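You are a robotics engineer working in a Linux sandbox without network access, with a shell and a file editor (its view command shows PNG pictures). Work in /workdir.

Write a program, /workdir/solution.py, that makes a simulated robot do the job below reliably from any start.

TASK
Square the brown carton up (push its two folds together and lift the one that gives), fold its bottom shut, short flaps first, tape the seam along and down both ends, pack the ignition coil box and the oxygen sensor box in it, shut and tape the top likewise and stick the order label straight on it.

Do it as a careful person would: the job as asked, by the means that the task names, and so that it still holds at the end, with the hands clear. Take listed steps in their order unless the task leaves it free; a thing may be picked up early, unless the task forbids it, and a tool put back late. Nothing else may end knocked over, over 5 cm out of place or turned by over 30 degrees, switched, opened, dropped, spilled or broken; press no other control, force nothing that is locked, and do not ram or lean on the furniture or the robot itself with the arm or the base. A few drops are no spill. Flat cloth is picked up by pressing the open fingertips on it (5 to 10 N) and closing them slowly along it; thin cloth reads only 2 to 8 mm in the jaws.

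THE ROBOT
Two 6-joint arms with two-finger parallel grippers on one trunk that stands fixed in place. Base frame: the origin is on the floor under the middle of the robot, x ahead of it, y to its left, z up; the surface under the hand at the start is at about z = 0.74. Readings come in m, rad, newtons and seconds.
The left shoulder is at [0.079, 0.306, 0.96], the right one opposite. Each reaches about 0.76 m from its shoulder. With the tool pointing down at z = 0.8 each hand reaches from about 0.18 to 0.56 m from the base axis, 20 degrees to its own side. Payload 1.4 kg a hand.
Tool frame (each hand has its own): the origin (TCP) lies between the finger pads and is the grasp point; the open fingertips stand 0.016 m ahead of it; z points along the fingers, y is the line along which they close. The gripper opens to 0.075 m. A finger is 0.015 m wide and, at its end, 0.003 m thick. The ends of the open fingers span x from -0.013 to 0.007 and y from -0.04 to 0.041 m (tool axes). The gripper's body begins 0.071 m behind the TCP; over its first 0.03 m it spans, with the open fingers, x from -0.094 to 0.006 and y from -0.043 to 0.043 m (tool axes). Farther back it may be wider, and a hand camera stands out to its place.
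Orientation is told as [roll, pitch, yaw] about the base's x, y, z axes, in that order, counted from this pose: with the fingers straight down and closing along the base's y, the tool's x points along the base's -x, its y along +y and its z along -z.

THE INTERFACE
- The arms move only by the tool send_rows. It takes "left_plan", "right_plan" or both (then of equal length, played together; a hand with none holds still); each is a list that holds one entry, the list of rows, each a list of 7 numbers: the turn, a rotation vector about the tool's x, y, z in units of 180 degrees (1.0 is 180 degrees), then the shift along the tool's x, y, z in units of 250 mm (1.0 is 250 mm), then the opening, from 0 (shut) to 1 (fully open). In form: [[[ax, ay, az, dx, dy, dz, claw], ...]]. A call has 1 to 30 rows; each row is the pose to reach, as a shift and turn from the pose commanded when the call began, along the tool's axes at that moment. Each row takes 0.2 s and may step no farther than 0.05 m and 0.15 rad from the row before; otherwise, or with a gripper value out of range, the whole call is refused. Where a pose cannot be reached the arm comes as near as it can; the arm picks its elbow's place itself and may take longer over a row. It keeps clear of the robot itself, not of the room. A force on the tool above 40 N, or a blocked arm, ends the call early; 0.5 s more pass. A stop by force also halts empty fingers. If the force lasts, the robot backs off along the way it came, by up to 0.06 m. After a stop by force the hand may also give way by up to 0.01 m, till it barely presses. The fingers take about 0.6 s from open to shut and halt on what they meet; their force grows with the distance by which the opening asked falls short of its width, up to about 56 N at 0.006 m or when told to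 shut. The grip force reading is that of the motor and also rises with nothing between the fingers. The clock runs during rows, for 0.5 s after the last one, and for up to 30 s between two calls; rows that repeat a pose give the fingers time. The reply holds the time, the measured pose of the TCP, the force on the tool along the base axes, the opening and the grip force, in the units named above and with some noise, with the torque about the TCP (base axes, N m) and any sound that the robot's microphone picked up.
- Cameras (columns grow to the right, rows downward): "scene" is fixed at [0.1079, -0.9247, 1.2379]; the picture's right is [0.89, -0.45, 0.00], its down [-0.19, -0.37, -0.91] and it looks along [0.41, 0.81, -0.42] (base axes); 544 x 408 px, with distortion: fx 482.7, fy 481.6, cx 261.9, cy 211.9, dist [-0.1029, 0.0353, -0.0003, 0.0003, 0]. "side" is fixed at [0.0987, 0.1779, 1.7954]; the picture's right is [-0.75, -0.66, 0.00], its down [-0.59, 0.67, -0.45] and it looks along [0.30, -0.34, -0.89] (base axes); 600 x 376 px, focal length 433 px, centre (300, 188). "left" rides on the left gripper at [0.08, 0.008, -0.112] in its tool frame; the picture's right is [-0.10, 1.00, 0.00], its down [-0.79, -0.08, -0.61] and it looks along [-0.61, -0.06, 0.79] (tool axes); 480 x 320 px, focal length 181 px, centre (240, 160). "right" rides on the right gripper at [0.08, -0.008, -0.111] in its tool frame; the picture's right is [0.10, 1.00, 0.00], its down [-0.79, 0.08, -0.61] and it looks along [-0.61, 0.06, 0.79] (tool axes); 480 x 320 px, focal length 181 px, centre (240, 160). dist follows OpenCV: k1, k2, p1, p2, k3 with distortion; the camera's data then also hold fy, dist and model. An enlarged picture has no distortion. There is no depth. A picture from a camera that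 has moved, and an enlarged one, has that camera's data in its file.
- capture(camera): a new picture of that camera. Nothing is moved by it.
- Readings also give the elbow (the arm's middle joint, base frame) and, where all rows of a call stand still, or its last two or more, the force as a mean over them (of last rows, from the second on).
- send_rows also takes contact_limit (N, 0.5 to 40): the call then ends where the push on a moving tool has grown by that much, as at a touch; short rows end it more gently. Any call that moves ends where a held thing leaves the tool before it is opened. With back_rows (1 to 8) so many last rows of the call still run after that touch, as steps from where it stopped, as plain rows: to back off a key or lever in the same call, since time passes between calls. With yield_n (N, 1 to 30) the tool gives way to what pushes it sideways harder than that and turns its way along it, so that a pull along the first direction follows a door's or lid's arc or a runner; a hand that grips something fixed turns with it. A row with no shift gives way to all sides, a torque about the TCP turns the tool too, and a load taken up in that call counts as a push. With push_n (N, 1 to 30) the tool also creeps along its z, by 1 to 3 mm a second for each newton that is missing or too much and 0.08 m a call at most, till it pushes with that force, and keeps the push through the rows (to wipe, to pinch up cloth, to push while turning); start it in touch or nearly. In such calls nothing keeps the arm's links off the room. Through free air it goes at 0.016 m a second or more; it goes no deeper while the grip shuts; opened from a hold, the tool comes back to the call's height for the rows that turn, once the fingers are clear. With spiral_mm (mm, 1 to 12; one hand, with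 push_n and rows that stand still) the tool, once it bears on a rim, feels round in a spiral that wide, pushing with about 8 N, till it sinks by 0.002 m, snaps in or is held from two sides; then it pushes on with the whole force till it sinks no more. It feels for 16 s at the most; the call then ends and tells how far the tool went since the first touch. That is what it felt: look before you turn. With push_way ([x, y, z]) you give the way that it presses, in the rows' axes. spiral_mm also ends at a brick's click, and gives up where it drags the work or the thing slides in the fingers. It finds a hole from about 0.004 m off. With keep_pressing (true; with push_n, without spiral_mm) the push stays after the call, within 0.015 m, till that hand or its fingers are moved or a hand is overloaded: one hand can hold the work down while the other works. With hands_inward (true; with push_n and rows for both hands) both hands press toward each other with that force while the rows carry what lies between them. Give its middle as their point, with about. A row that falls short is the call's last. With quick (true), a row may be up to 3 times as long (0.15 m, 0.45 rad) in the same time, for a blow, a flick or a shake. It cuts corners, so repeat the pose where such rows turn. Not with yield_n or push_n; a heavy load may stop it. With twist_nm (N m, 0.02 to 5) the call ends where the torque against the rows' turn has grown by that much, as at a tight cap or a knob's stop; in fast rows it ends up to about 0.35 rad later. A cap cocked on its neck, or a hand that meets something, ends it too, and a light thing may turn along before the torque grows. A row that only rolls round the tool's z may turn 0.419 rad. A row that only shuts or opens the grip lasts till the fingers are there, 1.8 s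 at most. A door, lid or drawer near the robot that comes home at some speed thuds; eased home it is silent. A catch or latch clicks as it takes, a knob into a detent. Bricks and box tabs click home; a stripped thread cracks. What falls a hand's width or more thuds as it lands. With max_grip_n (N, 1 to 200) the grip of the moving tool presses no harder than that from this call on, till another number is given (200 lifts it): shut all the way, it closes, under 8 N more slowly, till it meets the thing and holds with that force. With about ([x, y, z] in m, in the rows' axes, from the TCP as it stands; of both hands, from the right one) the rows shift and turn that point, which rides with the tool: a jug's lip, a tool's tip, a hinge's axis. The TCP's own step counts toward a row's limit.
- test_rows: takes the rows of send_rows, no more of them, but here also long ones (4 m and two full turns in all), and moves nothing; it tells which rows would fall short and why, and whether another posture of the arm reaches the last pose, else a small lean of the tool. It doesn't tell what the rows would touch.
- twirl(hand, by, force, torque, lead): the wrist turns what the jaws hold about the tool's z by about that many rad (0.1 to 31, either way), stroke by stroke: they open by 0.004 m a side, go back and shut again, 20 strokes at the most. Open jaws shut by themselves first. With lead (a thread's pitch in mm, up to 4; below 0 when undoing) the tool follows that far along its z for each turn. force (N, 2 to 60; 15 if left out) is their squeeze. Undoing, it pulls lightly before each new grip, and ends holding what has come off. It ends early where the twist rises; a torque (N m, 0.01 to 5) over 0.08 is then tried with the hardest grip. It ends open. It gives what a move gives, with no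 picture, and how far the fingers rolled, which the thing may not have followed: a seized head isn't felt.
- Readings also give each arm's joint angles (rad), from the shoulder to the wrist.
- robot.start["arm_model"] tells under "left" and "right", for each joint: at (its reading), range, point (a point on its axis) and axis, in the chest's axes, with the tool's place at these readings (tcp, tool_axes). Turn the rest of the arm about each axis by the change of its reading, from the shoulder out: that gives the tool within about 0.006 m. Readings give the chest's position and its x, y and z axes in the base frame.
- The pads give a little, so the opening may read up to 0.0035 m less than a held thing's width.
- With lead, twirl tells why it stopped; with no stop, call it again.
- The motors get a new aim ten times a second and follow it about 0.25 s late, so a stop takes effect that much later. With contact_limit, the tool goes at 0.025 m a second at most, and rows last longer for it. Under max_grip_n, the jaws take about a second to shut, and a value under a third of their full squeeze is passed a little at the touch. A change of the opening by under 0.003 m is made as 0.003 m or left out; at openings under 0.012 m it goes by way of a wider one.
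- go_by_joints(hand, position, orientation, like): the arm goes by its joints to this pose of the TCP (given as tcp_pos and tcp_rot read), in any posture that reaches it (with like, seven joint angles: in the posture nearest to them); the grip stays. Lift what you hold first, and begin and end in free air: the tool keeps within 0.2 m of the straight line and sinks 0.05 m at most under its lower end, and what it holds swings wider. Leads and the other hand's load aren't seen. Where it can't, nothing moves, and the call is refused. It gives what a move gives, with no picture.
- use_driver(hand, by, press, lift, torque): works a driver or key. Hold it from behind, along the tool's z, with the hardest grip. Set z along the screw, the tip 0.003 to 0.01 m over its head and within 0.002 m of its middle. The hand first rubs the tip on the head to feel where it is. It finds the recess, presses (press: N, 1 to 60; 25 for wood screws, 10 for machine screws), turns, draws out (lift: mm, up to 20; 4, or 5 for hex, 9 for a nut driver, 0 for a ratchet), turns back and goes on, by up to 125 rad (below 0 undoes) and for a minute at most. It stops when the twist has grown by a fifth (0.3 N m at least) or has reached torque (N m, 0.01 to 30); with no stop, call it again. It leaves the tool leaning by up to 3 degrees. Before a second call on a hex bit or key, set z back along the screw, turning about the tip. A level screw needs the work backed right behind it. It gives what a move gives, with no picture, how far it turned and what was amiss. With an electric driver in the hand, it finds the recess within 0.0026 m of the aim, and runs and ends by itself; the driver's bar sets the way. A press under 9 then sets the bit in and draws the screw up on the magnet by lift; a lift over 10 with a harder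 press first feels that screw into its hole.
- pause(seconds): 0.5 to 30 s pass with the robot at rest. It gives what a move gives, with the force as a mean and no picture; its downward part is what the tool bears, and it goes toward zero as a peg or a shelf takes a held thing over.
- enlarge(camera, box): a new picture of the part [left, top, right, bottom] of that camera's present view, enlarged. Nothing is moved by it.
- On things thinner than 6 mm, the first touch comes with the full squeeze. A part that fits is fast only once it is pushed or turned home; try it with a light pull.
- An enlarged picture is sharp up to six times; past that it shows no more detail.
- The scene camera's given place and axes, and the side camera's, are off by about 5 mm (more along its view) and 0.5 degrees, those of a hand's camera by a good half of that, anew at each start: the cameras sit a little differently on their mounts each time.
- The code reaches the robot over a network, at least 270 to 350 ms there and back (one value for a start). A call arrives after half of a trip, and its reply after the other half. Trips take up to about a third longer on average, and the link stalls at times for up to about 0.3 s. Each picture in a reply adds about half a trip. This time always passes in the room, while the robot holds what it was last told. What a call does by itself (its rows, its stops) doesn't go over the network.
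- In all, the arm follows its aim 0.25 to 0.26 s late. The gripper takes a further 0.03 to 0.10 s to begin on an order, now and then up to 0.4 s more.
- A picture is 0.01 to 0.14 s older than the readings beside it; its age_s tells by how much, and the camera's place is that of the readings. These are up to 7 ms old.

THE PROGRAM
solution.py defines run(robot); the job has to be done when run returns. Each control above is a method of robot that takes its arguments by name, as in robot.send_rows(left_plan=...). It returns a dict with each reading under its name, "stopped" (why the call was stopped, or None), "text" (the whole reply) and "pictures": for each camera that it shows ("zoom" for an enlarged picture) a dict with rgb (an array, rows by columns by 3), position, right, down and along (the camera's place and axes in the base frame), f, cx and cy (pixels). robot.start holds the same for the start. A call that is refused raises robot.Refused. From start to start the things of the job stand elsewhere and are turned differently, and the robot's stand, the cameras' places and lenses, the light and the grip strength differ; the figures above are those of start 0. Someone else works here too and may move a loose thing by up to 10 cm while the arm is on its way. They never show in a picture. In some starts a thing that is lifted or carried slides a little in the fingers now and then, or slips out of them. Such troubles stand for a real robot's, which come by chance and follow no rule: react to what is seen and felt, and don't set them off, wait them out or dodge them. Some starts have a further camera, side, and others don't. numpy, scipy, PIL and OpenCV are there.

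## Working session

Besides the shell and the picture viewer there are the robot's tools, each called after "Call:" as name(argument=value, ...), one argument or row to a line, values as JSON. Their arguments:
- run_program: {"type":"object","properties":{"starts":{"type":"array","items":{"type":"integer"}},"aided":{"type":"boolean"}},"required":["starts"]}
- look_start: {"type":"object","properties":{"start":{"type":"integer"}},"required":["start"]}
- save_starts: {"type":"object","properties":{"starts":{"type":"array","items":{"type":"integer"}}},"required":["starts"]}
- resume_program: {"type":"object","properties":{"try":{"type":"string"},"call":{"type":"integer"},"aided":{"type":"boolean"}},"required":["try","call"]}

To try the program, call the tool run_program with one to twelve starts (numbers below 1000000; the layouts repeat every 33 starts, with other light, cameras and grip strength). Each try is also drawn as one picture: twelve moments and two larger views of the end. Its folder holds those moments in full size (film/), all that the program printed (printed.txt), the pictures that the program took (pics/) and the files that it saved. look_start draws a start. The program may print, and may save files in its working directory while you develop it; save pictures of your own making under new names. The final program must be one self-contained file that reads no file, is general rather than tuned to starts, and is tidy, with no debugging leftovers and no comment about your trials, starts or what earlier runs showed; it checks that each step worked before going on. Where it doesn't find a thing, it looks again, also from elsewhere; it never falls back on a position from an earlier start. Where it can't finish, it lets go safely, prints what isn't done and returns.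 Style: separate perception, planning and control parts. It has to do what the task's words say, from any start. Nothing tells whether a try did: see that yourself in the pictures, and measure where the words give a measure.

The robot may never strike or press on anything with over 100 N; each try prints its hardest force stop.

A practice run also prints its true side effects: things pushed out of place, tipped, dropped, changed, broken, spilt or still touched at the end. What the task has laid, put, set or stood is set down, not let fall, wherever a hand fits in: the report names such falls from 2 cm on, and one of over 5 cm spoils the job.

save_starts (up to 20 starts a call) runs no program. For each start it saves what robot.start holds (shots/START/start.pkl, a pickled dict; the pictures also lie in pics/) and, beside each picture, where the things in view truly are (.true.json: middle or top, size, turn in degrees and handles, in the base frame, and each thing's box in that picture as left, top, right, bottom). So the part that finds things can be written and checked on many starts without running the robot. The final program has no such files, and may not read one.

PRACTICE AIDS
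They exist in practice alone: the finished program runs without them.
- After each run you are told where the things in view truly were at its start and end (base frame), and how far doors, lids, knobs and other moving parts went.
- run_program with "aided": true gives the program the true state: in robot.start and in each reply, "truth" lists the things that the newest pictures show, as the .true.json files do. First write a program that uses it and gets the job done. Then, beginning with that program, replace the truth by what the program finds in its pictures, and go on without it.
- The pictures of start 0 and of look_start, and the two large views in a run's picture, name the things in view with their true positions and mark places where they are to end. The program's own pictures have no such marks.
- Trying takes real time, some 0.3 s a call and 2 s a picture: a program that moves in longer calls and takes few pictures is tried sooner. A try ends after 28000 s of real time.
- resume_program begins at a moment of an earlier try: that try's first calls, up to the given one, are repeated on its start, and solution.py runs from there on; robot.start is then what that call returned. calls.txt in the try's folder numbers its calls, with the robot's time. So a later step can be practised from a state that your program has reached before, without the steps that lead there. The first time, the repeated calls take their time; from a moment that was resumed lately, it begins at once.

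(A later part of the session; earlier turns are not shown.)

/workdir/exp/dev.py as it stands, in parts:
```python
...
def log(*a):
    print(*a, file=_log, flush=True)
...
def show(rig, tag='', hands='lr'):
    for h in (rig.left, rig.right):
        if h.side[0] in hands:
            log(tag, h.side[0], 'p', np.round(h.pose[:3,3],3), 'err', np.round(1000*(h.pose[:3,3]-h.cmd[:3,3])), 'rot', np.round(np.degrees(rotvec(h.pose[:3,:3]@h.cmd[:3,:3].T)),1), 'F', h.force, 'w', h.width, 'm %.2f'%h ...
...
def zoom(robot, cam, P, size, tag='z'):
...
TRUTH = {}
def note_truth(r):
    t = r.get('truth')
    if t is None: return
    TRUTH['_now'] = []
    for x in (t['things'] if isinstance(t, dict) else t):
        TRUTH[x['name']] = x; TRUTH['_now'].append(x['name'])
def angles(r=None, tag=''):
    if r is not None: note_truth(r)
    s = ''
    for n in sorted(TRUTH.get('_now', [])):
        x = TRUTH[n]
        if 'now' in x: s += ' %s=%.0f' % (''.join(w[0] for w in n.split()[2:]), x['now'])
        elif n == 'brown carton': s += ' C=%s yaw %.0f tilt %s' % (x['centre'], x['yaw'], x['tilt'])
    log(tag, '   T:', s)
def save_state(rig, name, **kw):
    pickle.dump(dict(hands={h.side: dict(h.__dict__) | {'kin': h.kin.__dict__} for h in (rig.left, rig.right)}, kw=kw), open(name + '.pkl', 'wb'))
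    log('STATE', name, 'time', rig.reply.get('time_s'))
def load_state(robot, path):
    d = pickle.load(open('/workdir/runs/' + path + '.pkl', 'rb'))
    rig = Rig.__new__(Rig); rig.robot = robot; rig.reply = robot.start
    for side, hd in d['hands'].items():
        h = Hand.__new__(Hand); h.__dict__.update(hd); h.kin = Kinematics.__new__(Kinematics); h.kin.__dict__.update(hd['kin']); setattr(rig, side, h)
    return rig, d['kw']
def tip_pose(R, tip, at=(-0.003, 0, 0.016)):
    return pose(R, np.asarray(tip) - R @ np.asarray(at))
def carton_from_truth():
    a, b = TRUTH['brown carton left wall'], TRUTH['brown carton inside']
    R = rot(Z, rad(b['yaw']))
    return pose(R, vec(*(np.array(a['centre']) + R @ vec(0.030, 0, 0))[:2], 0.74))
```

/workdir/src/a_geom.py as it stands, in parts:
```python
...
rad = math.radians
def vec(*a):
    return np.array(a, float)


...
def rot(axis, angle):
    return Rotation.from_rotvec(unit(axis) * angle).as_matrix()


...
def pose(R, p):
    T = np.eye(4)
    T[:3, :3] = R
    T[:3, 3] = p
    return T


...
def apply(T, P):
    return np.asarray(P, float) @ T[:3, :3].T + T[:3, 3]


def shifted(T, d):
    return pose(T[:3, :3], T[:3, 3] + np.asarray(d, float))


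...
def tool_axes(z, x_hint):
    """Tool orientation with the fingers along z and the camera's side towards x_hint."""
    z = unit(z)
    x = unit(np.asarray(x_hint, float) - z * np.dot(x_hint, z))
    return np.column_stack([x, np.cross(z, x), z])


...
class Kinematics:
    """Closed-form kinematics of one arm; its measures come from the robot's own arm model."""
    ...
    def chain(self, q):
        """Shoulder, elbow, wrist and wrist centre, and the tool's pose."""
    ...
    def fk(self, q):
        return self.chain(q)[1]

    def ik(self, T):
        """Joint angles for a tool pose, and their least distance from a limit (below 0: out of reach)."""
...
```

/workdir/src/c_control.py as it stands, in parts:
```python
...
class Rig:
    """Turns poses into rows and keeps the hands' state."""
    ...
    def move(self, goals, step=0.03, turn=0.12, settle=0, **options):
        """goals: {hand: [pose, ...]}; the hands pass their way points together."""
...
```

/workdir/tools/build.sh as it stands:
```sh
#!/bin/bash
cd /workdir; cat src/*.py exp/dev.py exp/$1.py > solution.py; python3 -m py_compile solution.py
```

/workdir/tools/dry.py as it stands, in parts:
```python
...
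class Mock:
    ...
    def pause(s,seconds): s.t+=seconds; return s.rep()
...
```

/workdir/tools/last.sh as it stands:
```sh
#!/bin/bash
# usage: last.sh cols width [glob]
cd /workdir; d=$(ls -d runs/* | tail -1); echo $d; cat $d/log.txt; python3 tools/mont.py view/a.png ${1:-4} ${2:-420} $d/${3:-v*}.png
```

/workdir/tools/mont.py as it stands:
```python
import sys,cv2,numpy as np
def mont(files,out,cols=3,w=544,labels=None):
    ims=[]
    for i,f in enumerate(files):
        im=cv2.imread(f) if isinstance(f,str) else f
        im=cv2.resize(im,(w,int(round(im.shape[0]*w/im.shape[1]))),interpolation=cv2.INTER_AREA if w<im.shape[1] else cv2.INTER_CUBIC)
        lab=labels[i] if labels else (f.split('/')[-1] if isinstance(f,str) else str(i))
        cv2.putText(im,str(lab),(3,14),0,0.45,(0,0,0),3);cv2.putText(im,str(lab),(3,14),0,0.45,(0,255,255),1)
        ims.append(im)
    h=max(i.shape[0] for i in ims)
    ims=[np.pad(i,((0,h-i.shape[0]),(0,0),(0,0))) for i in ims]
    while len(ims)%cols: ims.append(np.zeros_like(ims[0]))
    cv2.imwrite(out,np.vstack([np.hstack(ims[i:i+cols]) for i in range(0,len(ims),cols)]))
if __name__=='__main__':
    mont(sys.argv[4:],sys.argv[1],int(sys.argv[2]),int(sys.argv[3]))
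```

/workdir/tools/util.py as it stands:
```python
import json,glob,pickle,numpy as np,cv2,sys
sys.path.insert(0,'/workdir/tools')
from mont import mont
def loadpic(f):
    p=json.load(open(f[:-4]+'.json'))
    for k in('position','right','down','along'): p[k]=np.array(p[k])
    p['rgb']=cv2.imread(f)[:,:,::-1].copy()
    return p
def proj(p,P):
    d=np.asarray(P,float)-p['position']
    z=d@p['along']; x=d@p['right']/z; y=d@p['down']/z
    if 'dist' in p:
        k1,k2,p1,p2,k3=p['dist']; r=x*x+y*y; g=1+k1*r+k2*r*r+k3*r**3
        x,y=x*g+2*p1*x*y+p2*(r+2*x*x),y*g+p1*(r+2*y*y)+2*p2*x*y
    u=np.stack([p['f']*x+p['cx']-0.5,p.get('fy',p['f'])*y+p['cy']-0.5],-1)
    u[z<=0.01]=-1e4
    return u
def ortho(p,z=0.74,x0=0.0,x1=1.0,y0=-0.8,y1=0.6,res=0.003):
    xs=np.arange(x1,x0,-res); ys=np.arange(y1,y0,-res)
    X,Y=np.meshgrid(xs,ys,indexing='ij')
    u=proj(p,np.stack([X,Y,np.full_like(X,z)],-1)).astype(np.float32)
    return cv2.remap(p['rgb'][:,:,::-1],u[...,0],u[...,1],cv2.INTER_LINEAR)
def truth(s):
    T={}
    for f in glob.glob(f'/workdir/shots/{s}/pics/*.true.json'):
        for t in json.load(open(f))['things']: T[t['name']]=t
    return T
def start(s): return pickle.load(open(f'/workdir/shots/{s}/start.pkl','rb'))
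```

Call:
run_program(
  starts=[5],
  aided=true,
)

```text
start 5: the program ran to its end; ended at 48 s after 26 calls; force stops 0; side effects: wj carton left is still touched; picture: runs/009_start5/film.png
truly, at the start (base frame, m): brown carton middle [0.418, -0.184, 0.742], turned -85.0 degrees; ignition coil box middle [0.298, 0.121, 0.762], turned -90.0 degrees; brown carton inside top [0.374, -0.188, 0.818], turned -85.0 degrees; oxygen sensor box middle [0.505, 0.049, 0.76], turned -115.0 degrees; order label middle [0.619, 0.161, 0.815], turned -76.0 degrees; brown carton left bottom flap middle [0.331, -0.161, 0.748], turned to 0.0 degrees (shut 90.0, open 0.0); brown carton front bottom flap middle [0.33, -0.191, 0.742], turned to 0.0 degrees (shut 90.0, open 0.0); brown carton left wall middle [0.416, -0.154, 0.748], turned to 2.0 degrees (shut 90.0, open 0.0); brown carton back bottom flap middle [0.342, -0.341, 0.751], turned to 0.0 degrees (shut 90.0, open 0.0); brown carton left top flap middle [0.501, -0.147, 0.748], turned to 0.0 degrees (shut 90.0, open 0.0); brown carton front top flap middle [0.507, -0.177, 0.742], turned to 0.0 degrees (shut 90.0, open 0.0); brown carton back wall middle [0.43, -0.334, 0.751], turned to 178.0 degrees (shut 90.0, open 0.0); brown carton right bottom flap middle [0.348, -0.37, 0.744], turned to -0.0 degrees (shut 90.0, open 0.0); brown carton right wall middle [0.433, -0.364, 0.744], turned to 2.0 degrees (shut 90.0, open 0.0); brown carton back top flap middle [0.519, -0.326, 0.751], turned to 0.0 degrees (shut 90.0, open 0.0); brown carton right top flap middle [0.518, -0.357, 0.744], turned to -0.0 degrees (shut 90.0, open 0.0)
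truly, at the end (base frame, m): brown carton middle [0.423, -0.138, 0.742], turned -85.0 degrees; ignition coil box middle [0.298, 0.121, 0.762], turned -90.0 degrees; brown carton inside top [0.378, -0.142, 0.818], turned -85.0 degrees; oxygen sensor box middle [0.505, 0.049, 0.76], turned -115.0 degrees; order label middle [0.619, 0.161, 0.815], turned -76.0 degrees; brown carton left wall middle [0.42, -0.108, 0.748], turned to 2.0 degrees (shut 90.0, open 0.0); brown carton left top flap middle [0.505, -0.101, 0.748], turned to 0.0 degrees (shut 90.0, open 0.0); brown carton left bottom flap middle [0.336, -0.115, 0.748], turned to 0.0 degrees (shut 90.0, open 0.0); brown carton back wall middle [0.436, -0.287, 0.751], turned to 178.0 degrees (shut 90.0, open 0.0); brown carton right wall middle [0.438, -0.318, 0.744], turned to 2.0 degrees (shut 90.0, open 0.0); brown carton front top flap middle [0.511, -0.13, 0.742], turned to 0.0 degrees (shut 90.0, open 0.0); brown carton front bottom flap middle [0.334, -0.146, 0.742], turned to 0.0 degrees (shut 90.0, open 0.0); brown carton back bottom flap middle [0.347, -0.295, 0.751], turned to 0.0 degrees (shut 90.0, open 0.0); brown carton right bottom flap middle [0.354, -0.325, 0.744], turned to -0.0 degrees (shut 90.0, open 0.0); brown carton back top flap middle [0.524, -0.28, 0.751], turned to 0.0 degrees (shut 90.0, open 0.0); brown carton right top flap middle [0.523, -0.31, 0.744], turned to -0.0 degrees (shut 90.0, open 0.0)
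truly, parts that move: brown carton left bottom flap turns from 90 (shut) to 0 (open) degrees: 0 at the start, 0 to 0 on the way, 0 at the end; brown carton front bottom flap turns from 90 (shut) to 0 (open) degrees: 0 at the start, 0 to 0 on the way, 0 at the end; brown carton left wall turns from 90 (shut) to 0 (open) degrees: 2 at the start, 2 to 2 on the way, 2 at the end; brown carton back bottom flap turns from 90 (shut) to 0 (open) degrees: 0 at the start, 0 to 0 on the way, 0 at the end; brown carton left top flap turns from 90 (shut) to 0 (open) degrees: 0 at the start, 0 to 0 on the way, 0 at the end; brown carton front top flap turns from 90 (shut) to 0 (open) degrees: 0 at the start, 0 to 0 on the way, 0 at the end; brown carton back wall turns from 90 (shut) to 0 (open) degrees: 178 at the start, 178 to 178 on the way, 178 at the end; brown carton right bottom flap turns from 90 (shut) to 0 (open) degrees: -0 at the start, -0 to -0 on the way, -0 at the end
```

```bash
cd /workdir; tools/last.sh
```

```text
runs/009_start5
press r p [ 0.424 -0.258  0.769] err [0. 0. 5.] rot [0. 0. 0.] F [-2.  -0.4  3.3] w 0.0008 m 1.04 
drag r p [ 0.429 -0.191  0.77 ] err [ 5. -7.  6.] rot [-1.3 -1.4 -0.4] F [-2.7 -3.3  3. ] w 0.0008 m 1.13 
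    T:  C=[0.424, -0.146, 0.742] yaw -86 tilt 0 bbf=0 btf=0 bw=178 fbf=0 ftf=0 lbf=0 ltf=0 lw=2 rbf=-0 rtf=-0 rw=2
 l p [ 0.416 -0.017  0.774] err [6. 0. 2.] rot [ 0.  -0.8  0.3] F [0.1 0.2 1.3] w 0.0 m 1.14 
 r p [ 0.437 -0.434  0.772] err [ 1. -1.  4.] rot [-0.7 -0.1  0.2] F [0.1 0.5 0.4] w 0.0008 m 0.50 
down l p [ 0.413 -0.018  0.76 ] err [0. 0. 0.] rot [0. 0. 0.] F [ 1.5 -1.2 -0.2] w 0.0 m 1.14 stopped in row 1 (left hand): the force on the tool changed by as much as was asked; the c
down r p [ 0.437 -0.433  0.756] err [0. 0. 0.] rot [0. 0. 0.] F [ 1.1  0.5 -0.4] w 0.0008 m 0.53 stopped in row 1 (right hand): the force on the tool changed by as much as was asked; the 
 l p [ 0.415 -0.028  0.764] err [1. 1. 4.] rot [-0.6 -0.5 -0.2] F [-0.8  1.5  1.3] w 0.0 m 1.15 
 r p [ 0.437 -0.432  0.756] err [ 0.  0. -1.] rot [ 0.  -0.   0.1] F [ 0.  -0.9 -0.6] w 0.0008 m 0.52 
push l p [ 0.415 -0.028  0.764] err [1. 2. 4.] rot [-0.6 -0.4 -0.2] F [-0.2  0.6  1.4] w 0.0 m 1.15 stopped in row 2 (right hand): the force on the tool changed by as much as was asked; the 
push r p [ 0.438 -0.406  0.756] err [0. 0. 0.] rot [0. 0. 0.] F [ 0.4 -1.6  1.3] w 0.0008 m 0.66 stopped in row 2 (right hand): the force on the tool changed by as much as was asked; the 
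    T:  C=[0.423, -0.138, 0.742] yaw -85 tilt 0 bbf=0 bw=178 fbf=0 ftf=0 lbf=0 ltf=0 lw=2 rbf=-0 rtf=-0 rw=2
STATE pushed time 30.2
10 l p [ 0.415 -0.028  0.764] err [1. 2. 4.] rot [-0.6 -0.4 -0.2] F [-0.3  0.1  0.5] w 0.0 m 1.15 
10 r p [ 0.432 -0.4    0.77 ] err [-2.  0. -3.] rot [-0.4  0.5 -0.1] F [-1.7  1.2  0.3] w 0.0008 m 0.64 
    T:  C=[0.423, -0.138, 0.742] yaw -85 tilt 0 bbf=0 btf=0 bw=178 fbf=0 ftf=0 lbf=0 ltf=0 lw=2 rbf=-0 rtf=-0 rw=2
25 l p [ 0.415 -0.028  0.764] err [1. 2. 4.] rot [-0.6 -0.4 -0.2] F [0.  0.8 1.7] w 0.0 m 1.15 
25 r p [ 0.433 -0.386  0.8  ] err [ 1. -1. -5.] rot [-0.3  0.4  0.1] F [ 1.1 -1.1 -0.9] w 0.0008 m 0.63 
    T:  C=[0.423, -0.138, 0.742] yaw -85 tilt 0 bbf=0 btf=0 bw=178 fbf=0 ftf=0 lbf=0 ltf=0 lw=2 rbf=-0 rtf=-0 rw=2
45 l p [ 0.415 -0.028  0.764] err [1. 2. 4.] rot [-0.6 -0.4 -0.2] F [0.1 0.6 0.9] w 0.0 m 1.15 
45 r p [ 0.429 -0.354  0.835] err [-1.  0. -5.] rot [-0.2  0.8  0. ] F [ 1.  -1.8 -0.3] w 0.0008 m 0.63 
    T:  C=[0.423, -0.138, 0.742] yaw -85 tilt 0 bbf=0 btf=0 bw=178 fbf=0 ftf=0 lbf=0 ltf=0 lw=2 rbf=-0 rtf=-0 rw=2
70 l p [ 0.416 -0.028  0.764] err [1. 2. 4.] rot [-0.6 -0.4 -0.2] F [-0.2  0.6  0.7] w 0.0 m 1.15 
70 r p [ 0.426 -0.307  0.868] err [-1. -1. -2.] rot [-0.   0.7  0.1] F [ 0.9 -2.1  0. ] w 0.0008 m 0.63 
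    T:  C=[0.423, -0.138, 0.742] yaw -85 tilt 0 bbf=0 btf=0 bw=178 fbf=0 ftf=0 lbf=0 ltf=0 lw=2 rbf=-0 rtf=-0 rw=2
90 l p [ 0.416 -0.028  0.764] err [1. 2. 4.] rot [-0.6 -0.4 -0.2] F [-0.1  0.   0.3] w 0.0 m 1.15 
90 r p [ 0.424 -0.263  0.877] err [ 1. -1. -2.] rot [0.6 0.5 0.1] F [ 1.7 -0.6  0.2] w 0.0008 m 0.64 
    T:  C=[0.423, -0.138, 0.742] yaw -85 tilt 0 bbf=0 btf=0 bw=178 fbf=0 ftf=0 lbf=0 ltf=0 lw=2 rbf=-0 rtf=-0 rw=2
STATE up time 42.2
    T:  C=[0.423, -0.138, 0.742] yaw -85 tilt 0 bbf=0 btf=0 bw=178 fbf=0 ftf=0 lbf=0 ltf=0 lw=2 rbf=-0 rtf=-0 rw=2
    T:  C=[0.423, -0.138, 0.742] yaw -85 tilt 0 bbf=0 btf=0 bw=178 fbf=0 ftf=0 lbf=0 ltf=0 lw=2 rbf=-0 rtf=-0 rw=2
    T:  C=[0.423, -0.138, 0.742] yaw -85 tilt 0 bbf=0 btf=0 bw=178 fbf=0 ftf=0 lbf=0 ltf=0 lw=2 rbf=-0 rtf=-0 rw=2
```

View /workdir/view/a.png

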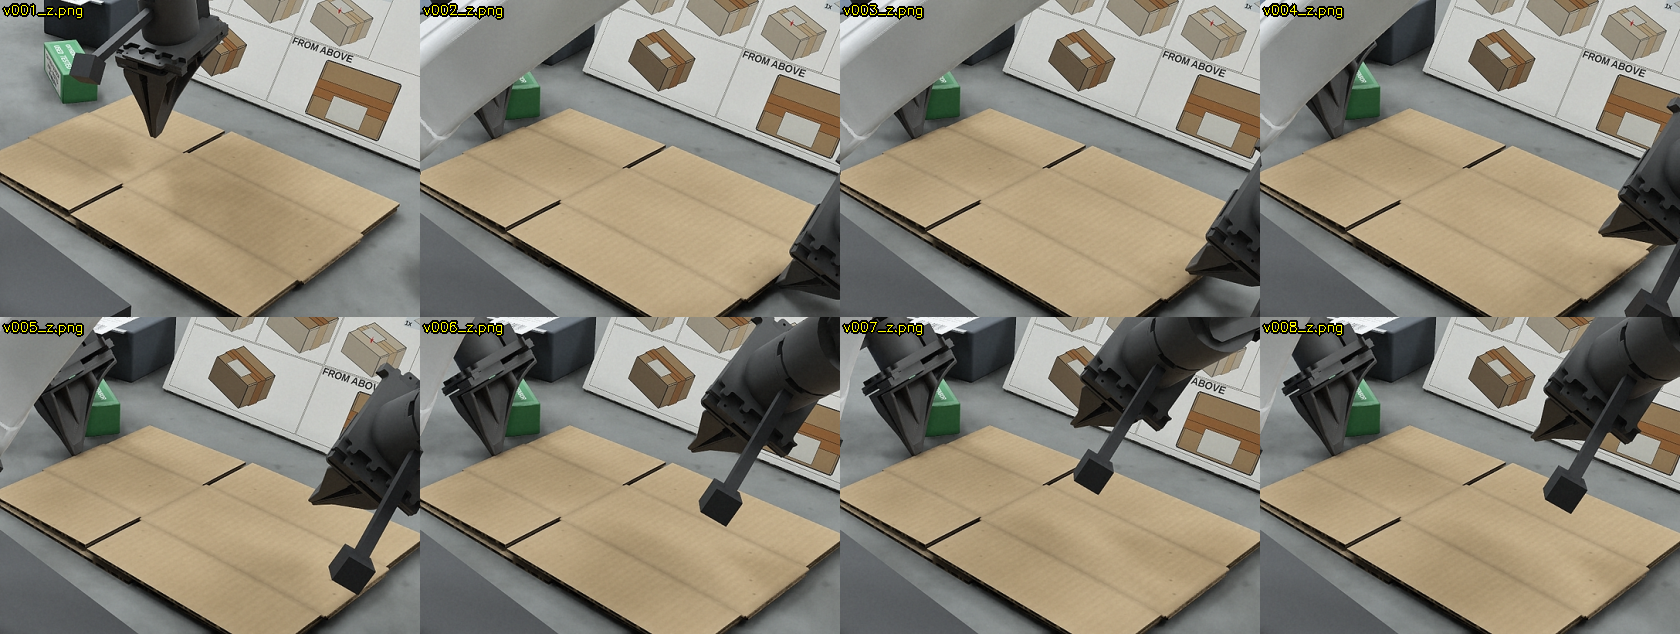

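```bash
cd /workdir; grep -n "30\.\|29\." runs/009_start5/calls.txt; cat > exp/e3.py <<'E'
def run(robot):
    rig,kw = load_state(robot,'009_start5/pushed'); L, R = rig.left, rig.right
    C=kw['C']; ex,ey = C[:3,0],C[:3,1]
    def at(x,y,z): return apply(C,(x,y,z))
    oR=R.cmd[:3,:3]
    rig.move({L:[shifted(L.cmd,-Z*0.004)]})
    for i in range(4):
        rig.move({R:[shifted(R.cmd,-ex*0.006+Z*0.001)]}); show(rig,'sq'); angles(rig.reply)
    for i in range(6):
        rig.move({R:[shifted(R.cmd,Z*0.008)]}); show(rig,'up','r'); angles(rig.reply)
    zoom(robot,'scene',at(0.07,0,0.05),0.3); angles()
    for th,r in ((30,0.125),(45,0.125),(70,0.125),(90,0.125)):
        t=rad(th)
        rig.move({R:[tip_pose(oR,at(0.098+r*math.cos(t),0,r*math.sin(t)))]},step=0.01); show(rig,th,'r')
        zoom(robot,'scene',at(0.07,0,0.05),0.3); angles()
    save_state(rig,'up',C=C)
    rig.move({R:[shifted(R.cmd,ex*0.06)]},step=0.01); angles(rig.reply)
    angles(robot.pause(seconds=2))
    zoom(robot,'scene',at(0.07,0,0.05),0.3); angles()
E
tools/build.sh e3; python3 tools/dry.py 5 009_start5/pushed
```

```text
12:12 30.2 s send_rows
13:13 30.6 s enlarge
dry ok 23 calls 23 s
```

Call:
resume_program(
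  try="009_start5",
  call=12,
  aided=true,
)

```text
start 5: the program ran to its end; ended at 59 s after 24 calls; force stops 0; side effects: wj carton left is still touched; picture: runs/010_start5/film.png
truly, at the start (base frame, m): brown carton middle [0.418, -0.184, 0.742], turned -85.0 degrees; ignition coil box middle [0.298, 0.121, 0.762], turned -90.0 degrees; brown carton inside top [0.374, -0.188, 0.818], turned -85.0 degrees; oxygen sensor box middle [0.505, 0.049, 0.76], turned -115.0 degrees; order label middle [0.619, 0.161, 0.815], turned -76.0 degrees; brown carton left bottom flap middle [0.331, -0.161, 0.748], turned to 0.0 degrees (shut 90.0, open 0.0); brown carton front bottom flap middle [0.33, -0.191, 0.742], turned to 0.0 degrees (shut 90.0, open 0.0); brown carton left wall middle [0.416, -0.154, 0.748], turned to 2.0 degrees (shut 90.0, open 0.0); brown carton back bottom flap middle [0.342, -0.341, 0.751], turned to 0.0 degrees (shut 90.0, open 0.0); brown carton left top flap middle [0.501, -0.147, 0.748], turned to 0.0 degrees (shut 90.0, open 0.0); brown carton front top flap middle [0.507, -0.177, 0.742], turned to 0.0 degrees (shut 90.0, open 0.0); brown carton back wall middle [0.43, -0.334, 0.751], turned to 178.0 degrees (shut 90.0, open 0.0); brown carton right bottom flap middle [0.348, -0.37, 0.744], turned to -0.0 degrees (shut 90.0, open 0.0); brown carton right wall middle [0.433, -0.364, 0.744], turned to 2.0 degrees (shut 90.0, open 0.0); brown carton back top flap middle [0.519, -0.326, 0.751], turned to 0.0 degrees (shut 90.0, open 0.0); brown carton right top flap middle [0.518, -0.357, 0.744], turned to -0.0 degrees (shut 90.0, open 0.0)
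truly, at the end (base frame, m): brown carton middle [0.424, -0.137, 0.742], turned -85.0 degrees; ignition coil box middle [0.298, 0.121, 0.762], turned -90.0 degrees; brown carton inside top [0.38, -0.141, 0.818], turned -85.0 degrees; oxygen sensor box middle [0.505, 0.049, 0.76], turned -115.0 degrees; order label middle [0.619, 0.161, 0.815], turned -76.0 degrees; brown carton left wall middle [0.421, -0.107, 0.748], turned to 2.0 degrees (shut 90.0, open 0.0); brown carton left top flap middle [0.506, -0.099, 0.748], turned to 0.0 degrees (shut 90.0, open 0.0); brown carton left bottom flap middle [0.337, -0.115, 0.748], turned to 0.0 degrees (shut 90.0, open 0.0); brown carton back wall middle [0.438, -0.286, 0.751], turned to 178.0 degrees (shut 90.0, open 0.0); brown carton right wall middle [0.441, -0.316, 0.744], turned to 2.0 degrees (shut 90.0, open 0.0); brown carton front top flap middle [0.512, -0.129, 0.742], turned to 0.0 degrees (shut 90.0, open 0.0); brown carton back bottom flap middle [0.349, -0.294, 0.751], turned to 0.0 degrees (shut 90.0, open 0.0); brown carton right bottom flap middle [0.356, -0.324, 0.744], turned to -0.0 degrees (shut 90.0, open 0.0); brown carton front bottom flap middle [0.336, -0.145, 0.742], turned to 0.0 degrees (shut 90.0, open 0.0); brown carton back top flap middle [0.526, -0.278, 0.751], turned to 0.0 degrees (shut 90.0, open 0.0); brown carton right top flap middle [0.525, -0.308, 0.744], turned to -0.0 degrees (shut 90.0, open 0.0)
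truly, parts that move: brown carton left bottom flap turns from 90 (shut) to 0 (open) degrees: 0 at the start, 0 to 0 on the way, 0 at the end; brown carton front bottom flap turns from 90 (shut) to 0 (open) degrees: 0 at the start, 0 to 0 on the way, 0 at the end; brown carton left wall turns from 90 (shut) to 0 (open) degrees: 2 at the start, 2 to 2 on the way, 2 at the end; brown carton back bottom flap turns from 90 (shut) to 0 (open) degrees: 0 at the start, 0 to 0 on the way, 0 at the end; brown carton left top flap turns from 90 (shut) to 0 (open) degrees: 0 at the start, 0 to 0 on the way, 0 at the end; brown carton front top flap turns from 90 (shut) to 0 (open) degrees: 0 at the start, 0 to 0 on the way, 0 at the end; brown carton back wall turns from 90 (shut) to 0 (open) degrees: 178 at the start, 178 to 178 on the way, 178 at the end; brown carton right bottom flap turns from 90 (shut) to 0 (open) degrees: -0 at the start, -0 to -0 on the way, -0 at the end
```

```bash
cd /workdir; tools/last.sh 3 380
```

```text
runs/010_start5
sq l p [ 0.415 -0.028  0.764] err [1. 2. 8.] rot [-0.6 -0.4 -0.2] F [-1.   1.3  1.1] w 0.0 m 1.15 
sq r p [ 0.439 -0.406  0.756] err [ 1. -5. -1.] rot [-0.1 -0.3 -0.3] F [ 1.  -3.3 -0.8] w 0.0008 m 0.66 
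    T:  C=[0.423, -0.138, 0.742] yaw -85 tilt 0 bbf=0 bw=178 fbf=0 ftf=0 lbf=0 ltf=0 lw=2 rbf=-0 rtf=-0 rw=2
sq l p [ 0.415 -0.028  0.764] err [1. 2. 8.] rot [-0.6 -0.4 -0.2] F [-0.4  0.8  1.3] w 0.0 m 1.15 
sq r p [ 0.44  -0.405  0.756] err [  2. -11.  -2.] rot [-0.9 -0.9 -0.6] F [ 0.6 -4.1  0.5] w 0.0004 m 0.66 
    T:  C=[0.423, -0.138, 0.742] yaw -85 tilt 0 bbf=0 bw=178 fbf=0 ftf=0 lbf=0 ltf=0 lw=2 rbf=-0 rtf=-0 rw=2
sq l p [ 0.415 -0.028  0.764] err [1. 2. 8.] rot [-0.6 -0.4 -0.2] F [-1.1  1.8  1.4] w 0.0 m 1.15 
sq r p [ 0.443 -0.404  0.756] err [  6. -15.  -2.] rot [-2.1 -1.7 -0.6] F [ 0.2 -5.9  0. ] w 0.0004 m 0.66 
    T:  C=[0.423, -0.137, 0.742] yaw -85 tilt 0 bbf=0 bw=178 fbf=0 ftf=0 lbf=0 ltf=0 lw=2 rbf=-0 rtf=-0 rw=2
sq l p [ 0.415 -0.027  0.764] err [1. 2. 8.] rot [-0.6 -0.3 -0.2] F [0.7 1.2 2.7] w 0.0 m 1.15 
sq r p [ 0.444 -0.402  0.756] err [  8. -20.  -3.] rot [-3.  -2.3 -0.8] F [ 0.6 -6.3  1.2] w 0.0004 m 0.66 
    T:  C=[0.424, -0.137, 0.742] yaw -85 tilt 0 bbf=0 bw=178 fbf=0 ftf=0 lbf=0 ltf=0 lw=2 rbf=-0 rtf=-0 rw=2
up r p [ 0.444 -0.402  0.761] err [  8. -20.  -7.] rot [-3.1 -2.3 -0.6] F [ 2.  -5.  -2.4] w 0.0004 m 0.66 
    T:  C=[0.424, -0.137, 0.743] yaw -85 tilt 1 bbf=0 bw=178 fbf=0 ftf=0 lbf=0 ltf=0 lw=2 rbf=-0 rtf=-0 rw=2
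up r p [ 0.44  -0.388  0.77 ] err [ 3. -6. -5.] rot [-1.5 -0.8  0.4] F [ 1.7 -0.7 -0.9] w 0.0008 m 0.66 
    T:  C=[0.424, -0.136, 0.742] yaw -85 tilt 0 bbf=0 btf=0 bw=178 fbf=0 ftf=0 lbf=0 ltf=0 lw=2 rbf=-0 rtf=-0 rw=2
up r p [ 0.435 -0.384  0.777] err [-2. -2. -7.] rot [-0.4  0.7  0.3] F [ 2.2 -0.5 -1.4] w 0.0008 m 0.66 
    T:  C=[0.424, -0.137, 0.742] yaw -85 tilt 0 bbf=0 btf=0 bw=178 fbf=0 ftf=0 lbf=0 ltf=0 lw=2 rbf=-0 rtf=-0 rw=2
up r p [ 0.435 -0.384  0.785] err [-2. -1. -6.] rot [-0.5  0.8  0.2] F [ 1.  -0.3 -1.1] w 0.0008 m 0.66 
    T:  C=[0.424, -0.137, 0.742] yaw -85 tilt 0 bbf=0 btf=0 bw=178 fbf=0 ftf=0 lbf=0 ltf=0 lw=2 rbf=-0 rtf=-0 rw=2
up r p [ 0.433 -0.383  0.793] err [-3. -0. -6.] rot [-0.3  1.   0.1] F [ 0.6 -1.4 -0.6] w 0.0008 m 0.66 
    T:  C=[0.424, -0.137, 0.742] yaw -85 tilt 0 bbf=0 btf=0 bw=178 fbf=0 ftf=0 lbf=0 ltf=0 lw=2 rbf=-0 rtf=-0 rw=2
up r p [ 0.432 -0.382  0.8  ] err [-5.  1. -8.] rot [-0.1  1.4  0.2] F [ 0.3  0.9 -0.6] w 0.0008 m 0.66 
    T:  C=[0.424, -0.137, 0.742] yaw -85 tilt 0 bbf=0 btf=0 bw=178 fbf=0 ftf=0 lbf=0 ltf=0 lw=2 rbf=-0 rtf=-0 rw=2
    T:  C=[0.424, -0.137, 0.742] yaw -85 tilt 0 bbf=0 btf=0 bw=178 fbf=0 ftf=0 lbf=0 ltf=0 lw=2 rbf=-0 rtf=-0 rw=2
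30 r p [ 0.428 -0.364  0.806] err [-2. -1. -5.] rot [-0.2  0.9  0.2] F [ 2.2 -2.1 -1.9] w 0.0008 m 0.66 
    T:  C=[0.424, -0.137, 0.742] yaw -85 tilt 0 bbf=0 btf=0 bw=178 fbf=0 ftf=0 lbf=0 ltf=0 lw=2 rbf=-0 rtf=-0 rw=2
45 r p [ 0.428 -0.344  0.834] err [-1. -1. -4.] rot [-0.3  0.6  0. ] F [ 2.5 -1.7 -1.6] w 0.0008 m 0.66 
    T:  C=[0.424, -0.137, 0.742] yaw -85 tilt 0 bbf=0 btf=0 bw=178 fbf=0 ftf=0 lbf=0 ltf=0 lw=2 rbf=-0 rtf=-0 rw=2
70 r p [ 0.425 -0.296  0.863] err [-1.  2. -3.] rot [0.6 0.4 0.3] F [ 0.9 -0.5 -1.2] w 0.0008 m 0.67 
    T:  C=[0.424, -0.137, 0.742] yaw -85 tilt 0 bbf=0 btf=0 bw=178 fbf=0 ftf=0 lbf=0 ltf=0 lw=2 rbf=-0 rtf=-0 rw=2
90 r p [ 0.422 -0.254  0.873] err [-1.  1. -1.] rot [0.6 0.6 0.3] F [ 1.4 -1.3 -0.4] w 0.0008 m 0.70 
    T:  C=[0.424, -0.137, 0.742] yaw -85 tilt 0 bbf=0 btf=0 bw=178 fbf=0 ftf=0 lbf=0 ltf=0 lw=2 rbf=-0 rtf=-0 rw=2
STATE up time 52.6
    T:  C=[0.424, -0.137, 0.742] yaw -85 tilt 0 bbf=0 btf=0 bw=178 fbf=0 ftf=0 lbf=0 ltf=0 lw=2 rbf=-0 rtf=-0 rw=2
    T:  C=[0.424, -0.137, 0.742] yaw -85 tilt 0 bbf=0 btf=0 bw=178 fbf=0 ftf=0 lbf=0 ltf=0 lw=2 rbf=-0 rtf=-0 rw=2
    T:  C=[0.424, -0.137, 0.742] yaw -85 tilt 0 bbf=0 btf=0 bw=178 fbf=0 ftf=0 lbf=0 ltf=0 lw=2 rbf=-0 rtf=-0 rw=2
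```

View /workdir/view/a.png

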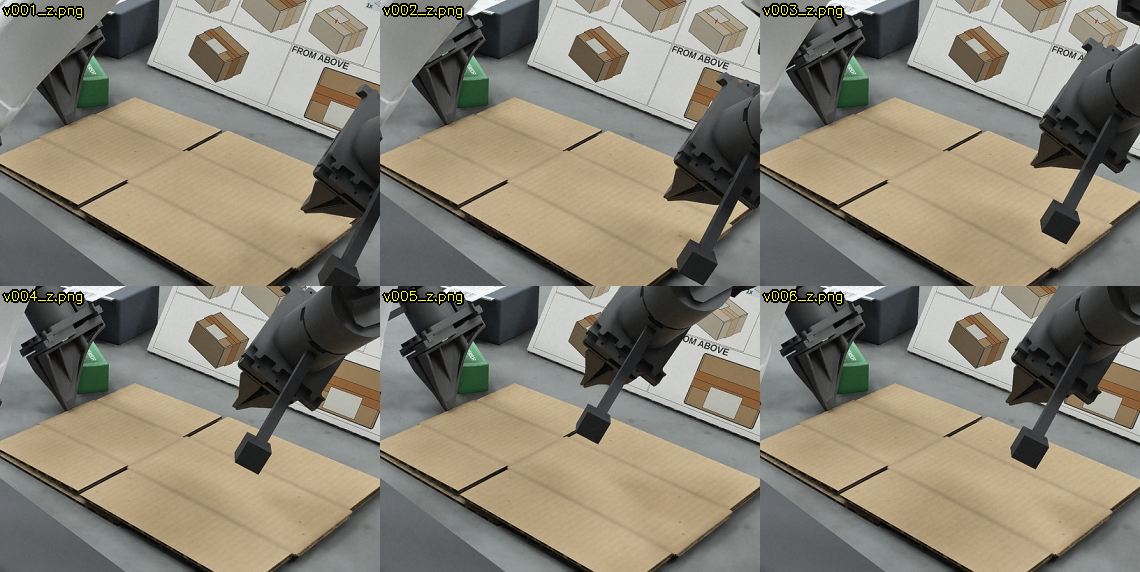

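```bash
cd /workdir; cat >> exp/dev.py <<'E'
_rec = open('rec.pkl', 'wb')
_play = Rig.play
def _play2(self, plans, **o):
    r = _play(self, plans, **o)
    pickle.dump(dict(cmd={h.side: h.cmd for h in (self.left, self.right)}, moved=[h.side for h in plans], r={k: v for k, v in r.items() if k not in ('pictures', 'text')}), _rec); _rec.flush()
    return r
Rig.play = _play2
def brief(r=None):
    if r is not None: note_truth(r)
    s = ''
    for n in sorted(TRUTH.get('_now', [])):
        x = TRUTH[n]
        if 'now' in x and (abs(x['now']) > 0.5 and n not in ('brown carton back wall','brown carton right wall')): s += ' %s=%.0f' % (''.join(w[0] for w in n.split()[2:]), x['now'])
        elif n == 'brown carton': s += ' C=%s y%.0f t%s' % (x['centre'], x['yaw'], x['tilt'])
    return s
def angles(r=None, tag=''): log(tag, '   T:', brief(r))
def show(rig, tag='', hands='lr'):
    s = str(tag)
    for h in (rig.left, rig.right):
        if h.side[0] in hands:
            s += ' | %s %s e%s F%s' % (h.side[0], np.round(h.pose[:3,3]*1000).astype(int).tolist(), np.round(1000*(h.pose[:3,3]-h.cmd[:3,3])).astype(int).tolist(), np.round(h.force).astype(int).tolist())
    log(s.replace(', ', ' '), brief(rig.reply).replace(', ', ' '), (rig.reply['stopped'] or '')[:70])
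E
cat > exp/e3.py <<'E'
def run(robot):
    rig,kw = load_state(robot,'009_start5/pushed'); L, R = rig.left, rig.right
    C=kw['C']; ex,ey = C[:3,0],C[:3,1]
    def at(x,y,z): return apply(C,(x,y,z))
    oR=R.cmd[:3,:3]
    rig.move({L:[shifted(L.cmd,-Z*0.004)]})
    zoom(robot,'side',at(0.07,0,0.05),0.4)
    for i in range(9):
        rig.move({R:[shifted(R.cmd,-ex*0.010+Z*0.001-ey*0.002)],L:[shifted(L.cmd,ex*0.004)]}); show(rig,'sq')
    zoom(robot,'scene',at(0.07,0,0.05),0.3); angles()
    for i in range(8):
        rig.move({R:[shifted(R.cmd,Z*0.008)]}); show(rig,'up')
    zoom(robot,'scene',at(0.07,0,0.05),0.3); angles()
E
tools/build.sh e3; python3 tools/dry.py 5 009_start5/pushed
```

```text
dry ok 21 calls 20 s
```

Call:
resume_program(
  try="009_start5",
  call=12,
  aided=true,
)

```text
start 5: the program ran to its end; ended at 53 s after 23 calls; force stops 0; side effects: wj carton right is still touched; wj carton back is still touched; wj carton left is still touched; picture: runs/011_start5/film.png
truly, at the start (base frame, m): brown carton middle [0.418, -0.184, 0.742], turned -85.0 degrees; ignition coil box middle [0.298, 0.121, 0.762], turned -90.0 degrees; brown carton inside top [0.374, -0.188, 0.818], turned -85.0 degrees; oxygen sensor box middle [0.505, 0.049, 0.76], turned -115.0 degrees; order label middle [0.619, 0.161, 0.815], turned -76.0 degrees; brown carton left bottom flap middle [0.331, -0.161, 0.748], turned to 0.0 degrees (shut 90.0, open 0.0); brown carton front bottom flap middle [0.33, -0.191, 0.742], turned to 0.0 degrees (shut 90.0, open 0.0); brown carton left wall middle [0.416, -0.154, 0.748], turned to 2.0 degrees (shut 90.0, open 0.0); brown carton back bottom flap middle [0.342, -0.341, 0.751], turned to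 0.0 degrees (shut 90.0, open 0.0); brown carton left top flap middle [0.501, -0.147, 0.748], turned to 0.0 degrees (shut 90.0, open 0.0); brown carton front top flap middle [0.507, -0.177, 0.742], turned to 0.0 degrees (shut 90.0, open 0.0); brown carton back wall middle [0.43, -0.334, 0.751], turned to 178.0 degrees (shut 90.0, open 0.0); brown carton right bottom flap middle [0.348, -0.37, 0.744], turned to -0.0 degrees (shut 90.0, open 0.0); brown carton right wall middle [0.433, -0.364, 0.744], turned to 2.0 degrees (shut 90.0, open 0.0); brown carton back top flap middle [0.519, -0.326, 0.751], turned to 0.0 degrees (shut 90.0, open 0.0); brown carton right top flap middle [0.518, -0.357, 0.744], turned to -0.0 degrees (shut 90.0, open 0.0)
truly, at the end (base frame, m): brown carton middle [0.427, -0.133, 0.76], turned -83.0 degrees; ignition coil box middle [0.298, 0.121, 0.762], turned -90.0 degrees; brown carton inside top [0.381, -0.125, 0.836], turned -83.0 degrees; oxygen sensor box middle [0.505, 0.049, 0.76], turned -115.0 degrees; order label middle [0.619, 0.161, 0.815], turned -76.0 degrees; brown carton left wall middle [0.424, -0.103, 0.761], turned to 2.1 degrees (shut 90.0, open 0.0); brown carton right wall middle [0.449, -0.309, 0.795], turned to 2.0 degrees (shut 90.0, open 0.0); brown carton left top flap middle [0.508, -0.092, 0.761], turned to 0.0 degrees (shut 90.0, open 0.0); brown carton back wall middle [0.446, -0.278, 0.796], turned to 178.0 degrees (shut 90.0, open 0.0); brown carton right bottom flap middle [0.365, -0.319, 0.795], turned to -0.0 degrees (shut 90.0, open 0.0); brown carton left bottom flap middle [0.339, -0.113, 0.761], turned to 0.0 degrees (shut 90.0, open 0.0); brown carton right top flap middle [0.534, -0.298, 0.795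], turned to -0.0 degrees (shut 90.0, open 0.0); brown carton front top flap middle [0.516, -0.122, 0.76], turned to 0.0 degrees (shut 90.0, open 0.0); brown carton back bottom flap middle [0.357, -0.289, 0.796], turned to 0.0 degrees (shut 90.0, open 0.0); brown carton front bottom flap middle [0.339, -0.144, 0.76], turned to 0.0 degrees (shut 90.0, open 0.0); brown carton back top flap middle [0.534, -0.267, 0.796], turned to 0.0 degrees (shut 90.0, open 0.0)
truly, parts that move: brown carton left bottom flap turns from 90 (shut) to 0 (open) degrees: 0 at the start, 0 to 0 on the way, 0 at the end; brown carton front bottom flap turns from 90 (shut) to 0 (open) degrees: 0 at the start, 0 to 0 on the way, 0 at the end; brown carton left wall turns from 90 (shut) to 0 (open) degrees: 2 at the start, 2 to 2.1 on the way, 2.1 at the end; brown carton back bottom flap turns from 90 (shut) to 0 (open) degrees: 0 at the start, 0 to 0 on the way, 0 at the end; brown carton left top flap turns from 90 (shut) to 0 (open) degrees: 0 at the start, 0 to 0 on the way, 0 at the end; brown carton front top flap turns from 90 (shut) to 0 (open) degrees: 0 at the start, 0 to 0 on the way, 0 at the end; brown carton back wall turns from 90 (shut) to 0 (open) degrees: 178 at the start, 178 to 178 on the way, 178 at the end; brown carton right bottom flap turns from 90 (shut) to 0 (open) degrees: -0 at the start, -0 to -0 on the way, -0 at the end
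```

```bash
cd /workdir; tools/last.sh 3 380
```

```text
runs/011_start5
sq | l [415 -28 764] e[0 5 8] F[-2 2 2] | r [439 -405 756] e[3 -9 -1] F[0 -6 1]  C=[0.423 -0.138 0.742] y-85 t0 lw=2 
sq | l [415 -29 764] e[0 9 8] F[-2 4 3] | r [439 -404 756] e[6 -17 -2] F[0 -7 1]  C=[0.423 -0.138 0.742] y-85 t0 lw=2 
sq | l [415 -29 764] e[0 12 8] F[-3 5 5] | r [441 -402 756] e[10 -26 -2] F[2 -8 0]  C=[0.424 -0.137 0.742] y-85 t0 lw=2 
sq | l [415 -29 764] e[0 16 8] F[-3 8 7] | r [443 -401 756] e[15 -34 -3] F[2 -9 1]  C=[0.424 -0.137 0.742] y-84 t0 lw=2 
sq | l [415 -30 764] e[0 20 8] F[-3 8 8] | r [444 -400 756] e[19 -42 -4] F[1 -10 1]  C=[0.425 -0.136 0.742] y-84 t0 lw=2 
sq | l [416 -29 764] e[0 24 8] F[-4 10 8] | r [446 -398 756] e[24 -51 -5] F[1 -12 1]  C=[0.426 -0.136 0.742] y-84 t0 lw=2 
sq | l [416 -30 764] e[-1 28 8] F[-4 12 9] | r [449 -396 757] e[30 -59 -6] F[2 -13 0]  C=[0.427 -0.135 0.742] y-83 t0 lw=2 
sq | l [416 -30 764] e[-1 32 8] F[-4 13 10] | r [452 -394 757] e[35 -67 -6] F[2 -14 1]  C=[0.427 -0.135 0.742] y-83 t0 lw=2 
sq | l [415 -30 764] e[-1 36 8] F[-5 15 11] | r [453 -392 758] e[39 -75 -6] F[3 -15 -1]  C=[0.428 -0.134 0.742] y-82 t0 lw=2 
    T:  C=[0.428, -0.134, 0.742] y-82 t0 lw=2
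up | l [415 -30 764] e[-1 36 8] F[-4 15 14] | r [454 -392 765] e[40 -74 -7] F[2 -15 -1]  C=[0.428 -0.134 0.744] y-82 t1 lw=2 
up | l [415 -30 764] e[-1 36 8] F[-5 15 14] | r [454 -392 774] e[40 -74 -7] F[1 -13 -1]  C=[0.428 -0.134 0.747] y-82 t3 lw=2 
up | l [416 -29 764] e[-1 36 9] F[-4 16 14] | r [454 -391 780] e[40 -73 -8] F[2 -12 0]  C=[0.428 -0.134 0.748] y-82 t4 lw=2 
up | l [415 -29 764] e[-1 36 9] F[-3 15 14] | r [454 -391 790] e[39 -73 -7] F[2 -12 -1]  C=[0.428 -0.134 0.751] y-82 t5 lw=2 
up | l [415 -29 764] e[-1 36 9] F[-4 15 12] | r [452 -390 798] e[38 -72 -7] F[2 -13 0]  C=[0.428 -0.134 0.754] y-83 t6 lw=2 
up | l [416 -29 764] e[-1 36 9] F[-4 15 12] | r [451 -389 805] e[37 -71 -7] F[3 -13 0]  C=[0.428 -0.134 0.756] y-83 t8 lw=2 
up | l [416 -29 764] e[-1 36 9] F[-4 15 14] | r [451 -388 814] e[37 -70 -7] F[2 -13 0]  C=[0.428 -0.133 0.758] y-83 t9 lw=2 
up | l [416 -29 764] e[-1 36 9] F[-4 15 14] | r [451 -386 821] e[37 -69 -7] F[1 -12 0]  C=[0.427 -0.133 0.76] y-83 t10 lw=2 
    T:  C=[0.427, -0.133, 0.76] y-83 t10 lw=2
```

View /workdir/view/a.png

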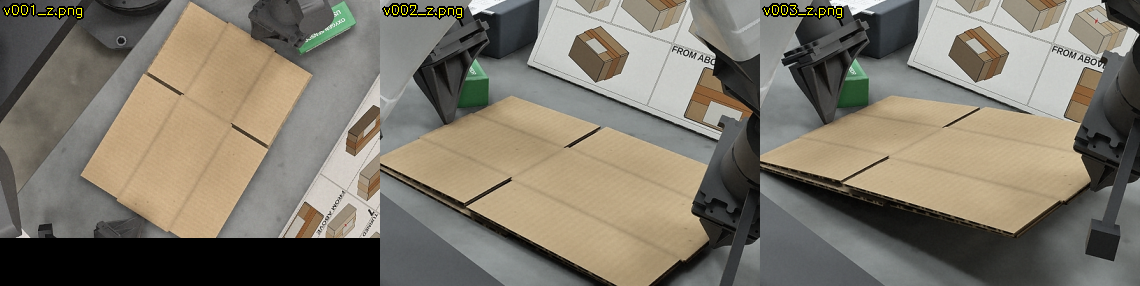

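```bash
cd /workdir; cat >> src/a_geom.py <<'E'

    def jacobian(self, q):
        """Rows: the TCP's shift and turn for a small turn of each joint."""
        points, T = self.chain(q)
        plane = rot(Z, self.mirror * q[0])
        bend_axis = -self.mirror * plane @ rot(Y, q[1] + q[2] + q[3] - math.pi) @ X
        axes = [self.mirror * Z, plane[:, 1], plane[:, 1], plane[:, 1], bend_axis, self.mirror * T[:3, 2]]
        pivots = [self.base, *points, points[3]]
        return np.array([np.r_[np.cross(a, T[:3, 3] - p), a] for a, p in zip(axes, pivots)]).T
E
cat >> tools/util.py <<'E'
def recs(run):
    out=[]; f=open(f'/workdir/runs/{run}/rec.pkl','rb')
    while True:
        try: out.append(pickle.load(f))
        except EOFError: return out
E
python3 - <<'E'
import sys; sys.path.insert(0,'tools'); sys.path.insert(0,'src')
from util import *
from a_geom import *
np.set_printoptions(precision=3,suppress=True,linewidth=200)
st=start(5)
for side in('left','right'):
    k=Kinematics(st['arm_model'][side],vec(*st['chest position']))
    D=[];Tq=[]
    for e in recs('011_start5'):
        r=e['r']; q=np.array(r[side+'_joint angles'])[k.USED]; qc=k.ik(e['cmd'][side])[0]
        tau=-k.jacobian(q).T@np.r_[r[side+'_ft_force'],r[side+'_moment']]
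        D.append(qc-q);Tq.append(tau)
    D=np.array(D);Tq=np.array(Tq)
    print(side,D[9],Tq[9]); print([np.polyfit(D[:,i],Tq[:,i],1).round(2).tolist() for i in range(6)], D.std(0))
E
```

```text
left [ 0.052  0.061 -0.032 -0.123 -0.016  0.036] [ 3.571  2.626 -1.705 -1.948 -0.19   0.371]
[[95.99, -1.11], [92.01, -2.02], [49.25, 0.42], [11.45, -0.31], [11.35, 0.01], [12.93, -0.14]] [0.015 0.013 0.006 0.046 0.012 0.009]
right [ 0.073  0.009  0.043  0.161 -0.183  0.052] [ 5.764  1.608  3.636  2.043 -2.175  0.552]
[[67.58, 0.61], [45.5, 1.12], [68.44, 0.35], [6.99, 0.58], [8.93, -0.37], [8.63, 0.08]] [0.021 0.004 0.011 0.062 0.071 0.017]
```

```bash
cd /workdir; cat >> src/a_geom.py <<'E'

    STIFFNESS = vec(80, 80, 80, 10, 10, 10)

    def loaded(self, T, force, at=None):
        """The pose to command so that the soft arm stands at T while it pushes with this force at a point."""
        q = self.ik(T)[0]
        lever = np.zeros(3) if at is None else np.asarray(at) - T[:3, 3]
        torque = self.jacobian(q).T @ np.r_[force, np.cross(lever, force)]
        return self.fk(q + torque / self.STIFFNESS)
E
cat > exp/e3.py <<'E'
def run(robot):
    rig,kw = load_state(robot,'009_start5/pushed'); L, R = rig.left, rig.right
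    rig.move({L:[shifted(L.cmd,(0,0.012,0.01))],R:[shifted(R.cmd,(0,-0.015,0.01))]})
    zoom(robot,'side',(0.42,-0.2,0.75),0.4); C = carton_from_truth(); ex,ey = C[:3,0],C[:3,1]
    def at(x,y,z): return apply(C,(x,y,z))
    def ori(t,f): return rot(ex,rad(f))@tool_axes(-Z*math.cos(rad(t))+ex*math.sin(rad(t)), -ey)
    oL,oR=ori(22,5),ori(-5,5)
    rig.move({L:[tip_pose(oL,at(-0.118,0,0.02))], R:[tip_pose(oR,at(0.27,0,0.02))]}); show(rig)
    for h in (L,R):
        rig.move({h:[shifted(h.cmd,(0,0,-0.03))]},contact_limit=4); show(rig,'down',h.side[0])
    TL=L.cmd.copy(); TR=shifted(R.cmd,-ex*0.02+Z*0.002)
    rig.move({L:[L.kin.loaded(TL,-3*Z)],R:[shifted(TR,-ex*0.005)]}); show(rig)
    save_state(rig,'near',C=C,TL=TL,TR=TR)
    for F in (5,10,15,20,25):
        rig.move({L:[L.kin.loaded(TL,-3*Z+0.7*F*ex)],R:[R.kin.loaded(TR,-F*ex+Z*0.5)]}); show(rig,F)
        if TRUTH['brown carton left wall']['now']>5: break
    zoom(robot,'scene',at(0.07,0,0.05),0.3); zoom(robot,'side',at(0.07,0,0.05),0.4)
    for i in range(4):
        rig.move({R:[shifted(R.cmd,Z*0.008)]}); show(rig,'up')
    zoom(robot,'scene',at(0.07,0,0.05),0.3); angles()
    save_state(rig,'gave',C=C,TL=TL,TR=TR)
E
tools/build.sh e3; python3 tools/dry.py 5 009_start5/pushed
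```

```text
dry ok 18 calls 14 s
```

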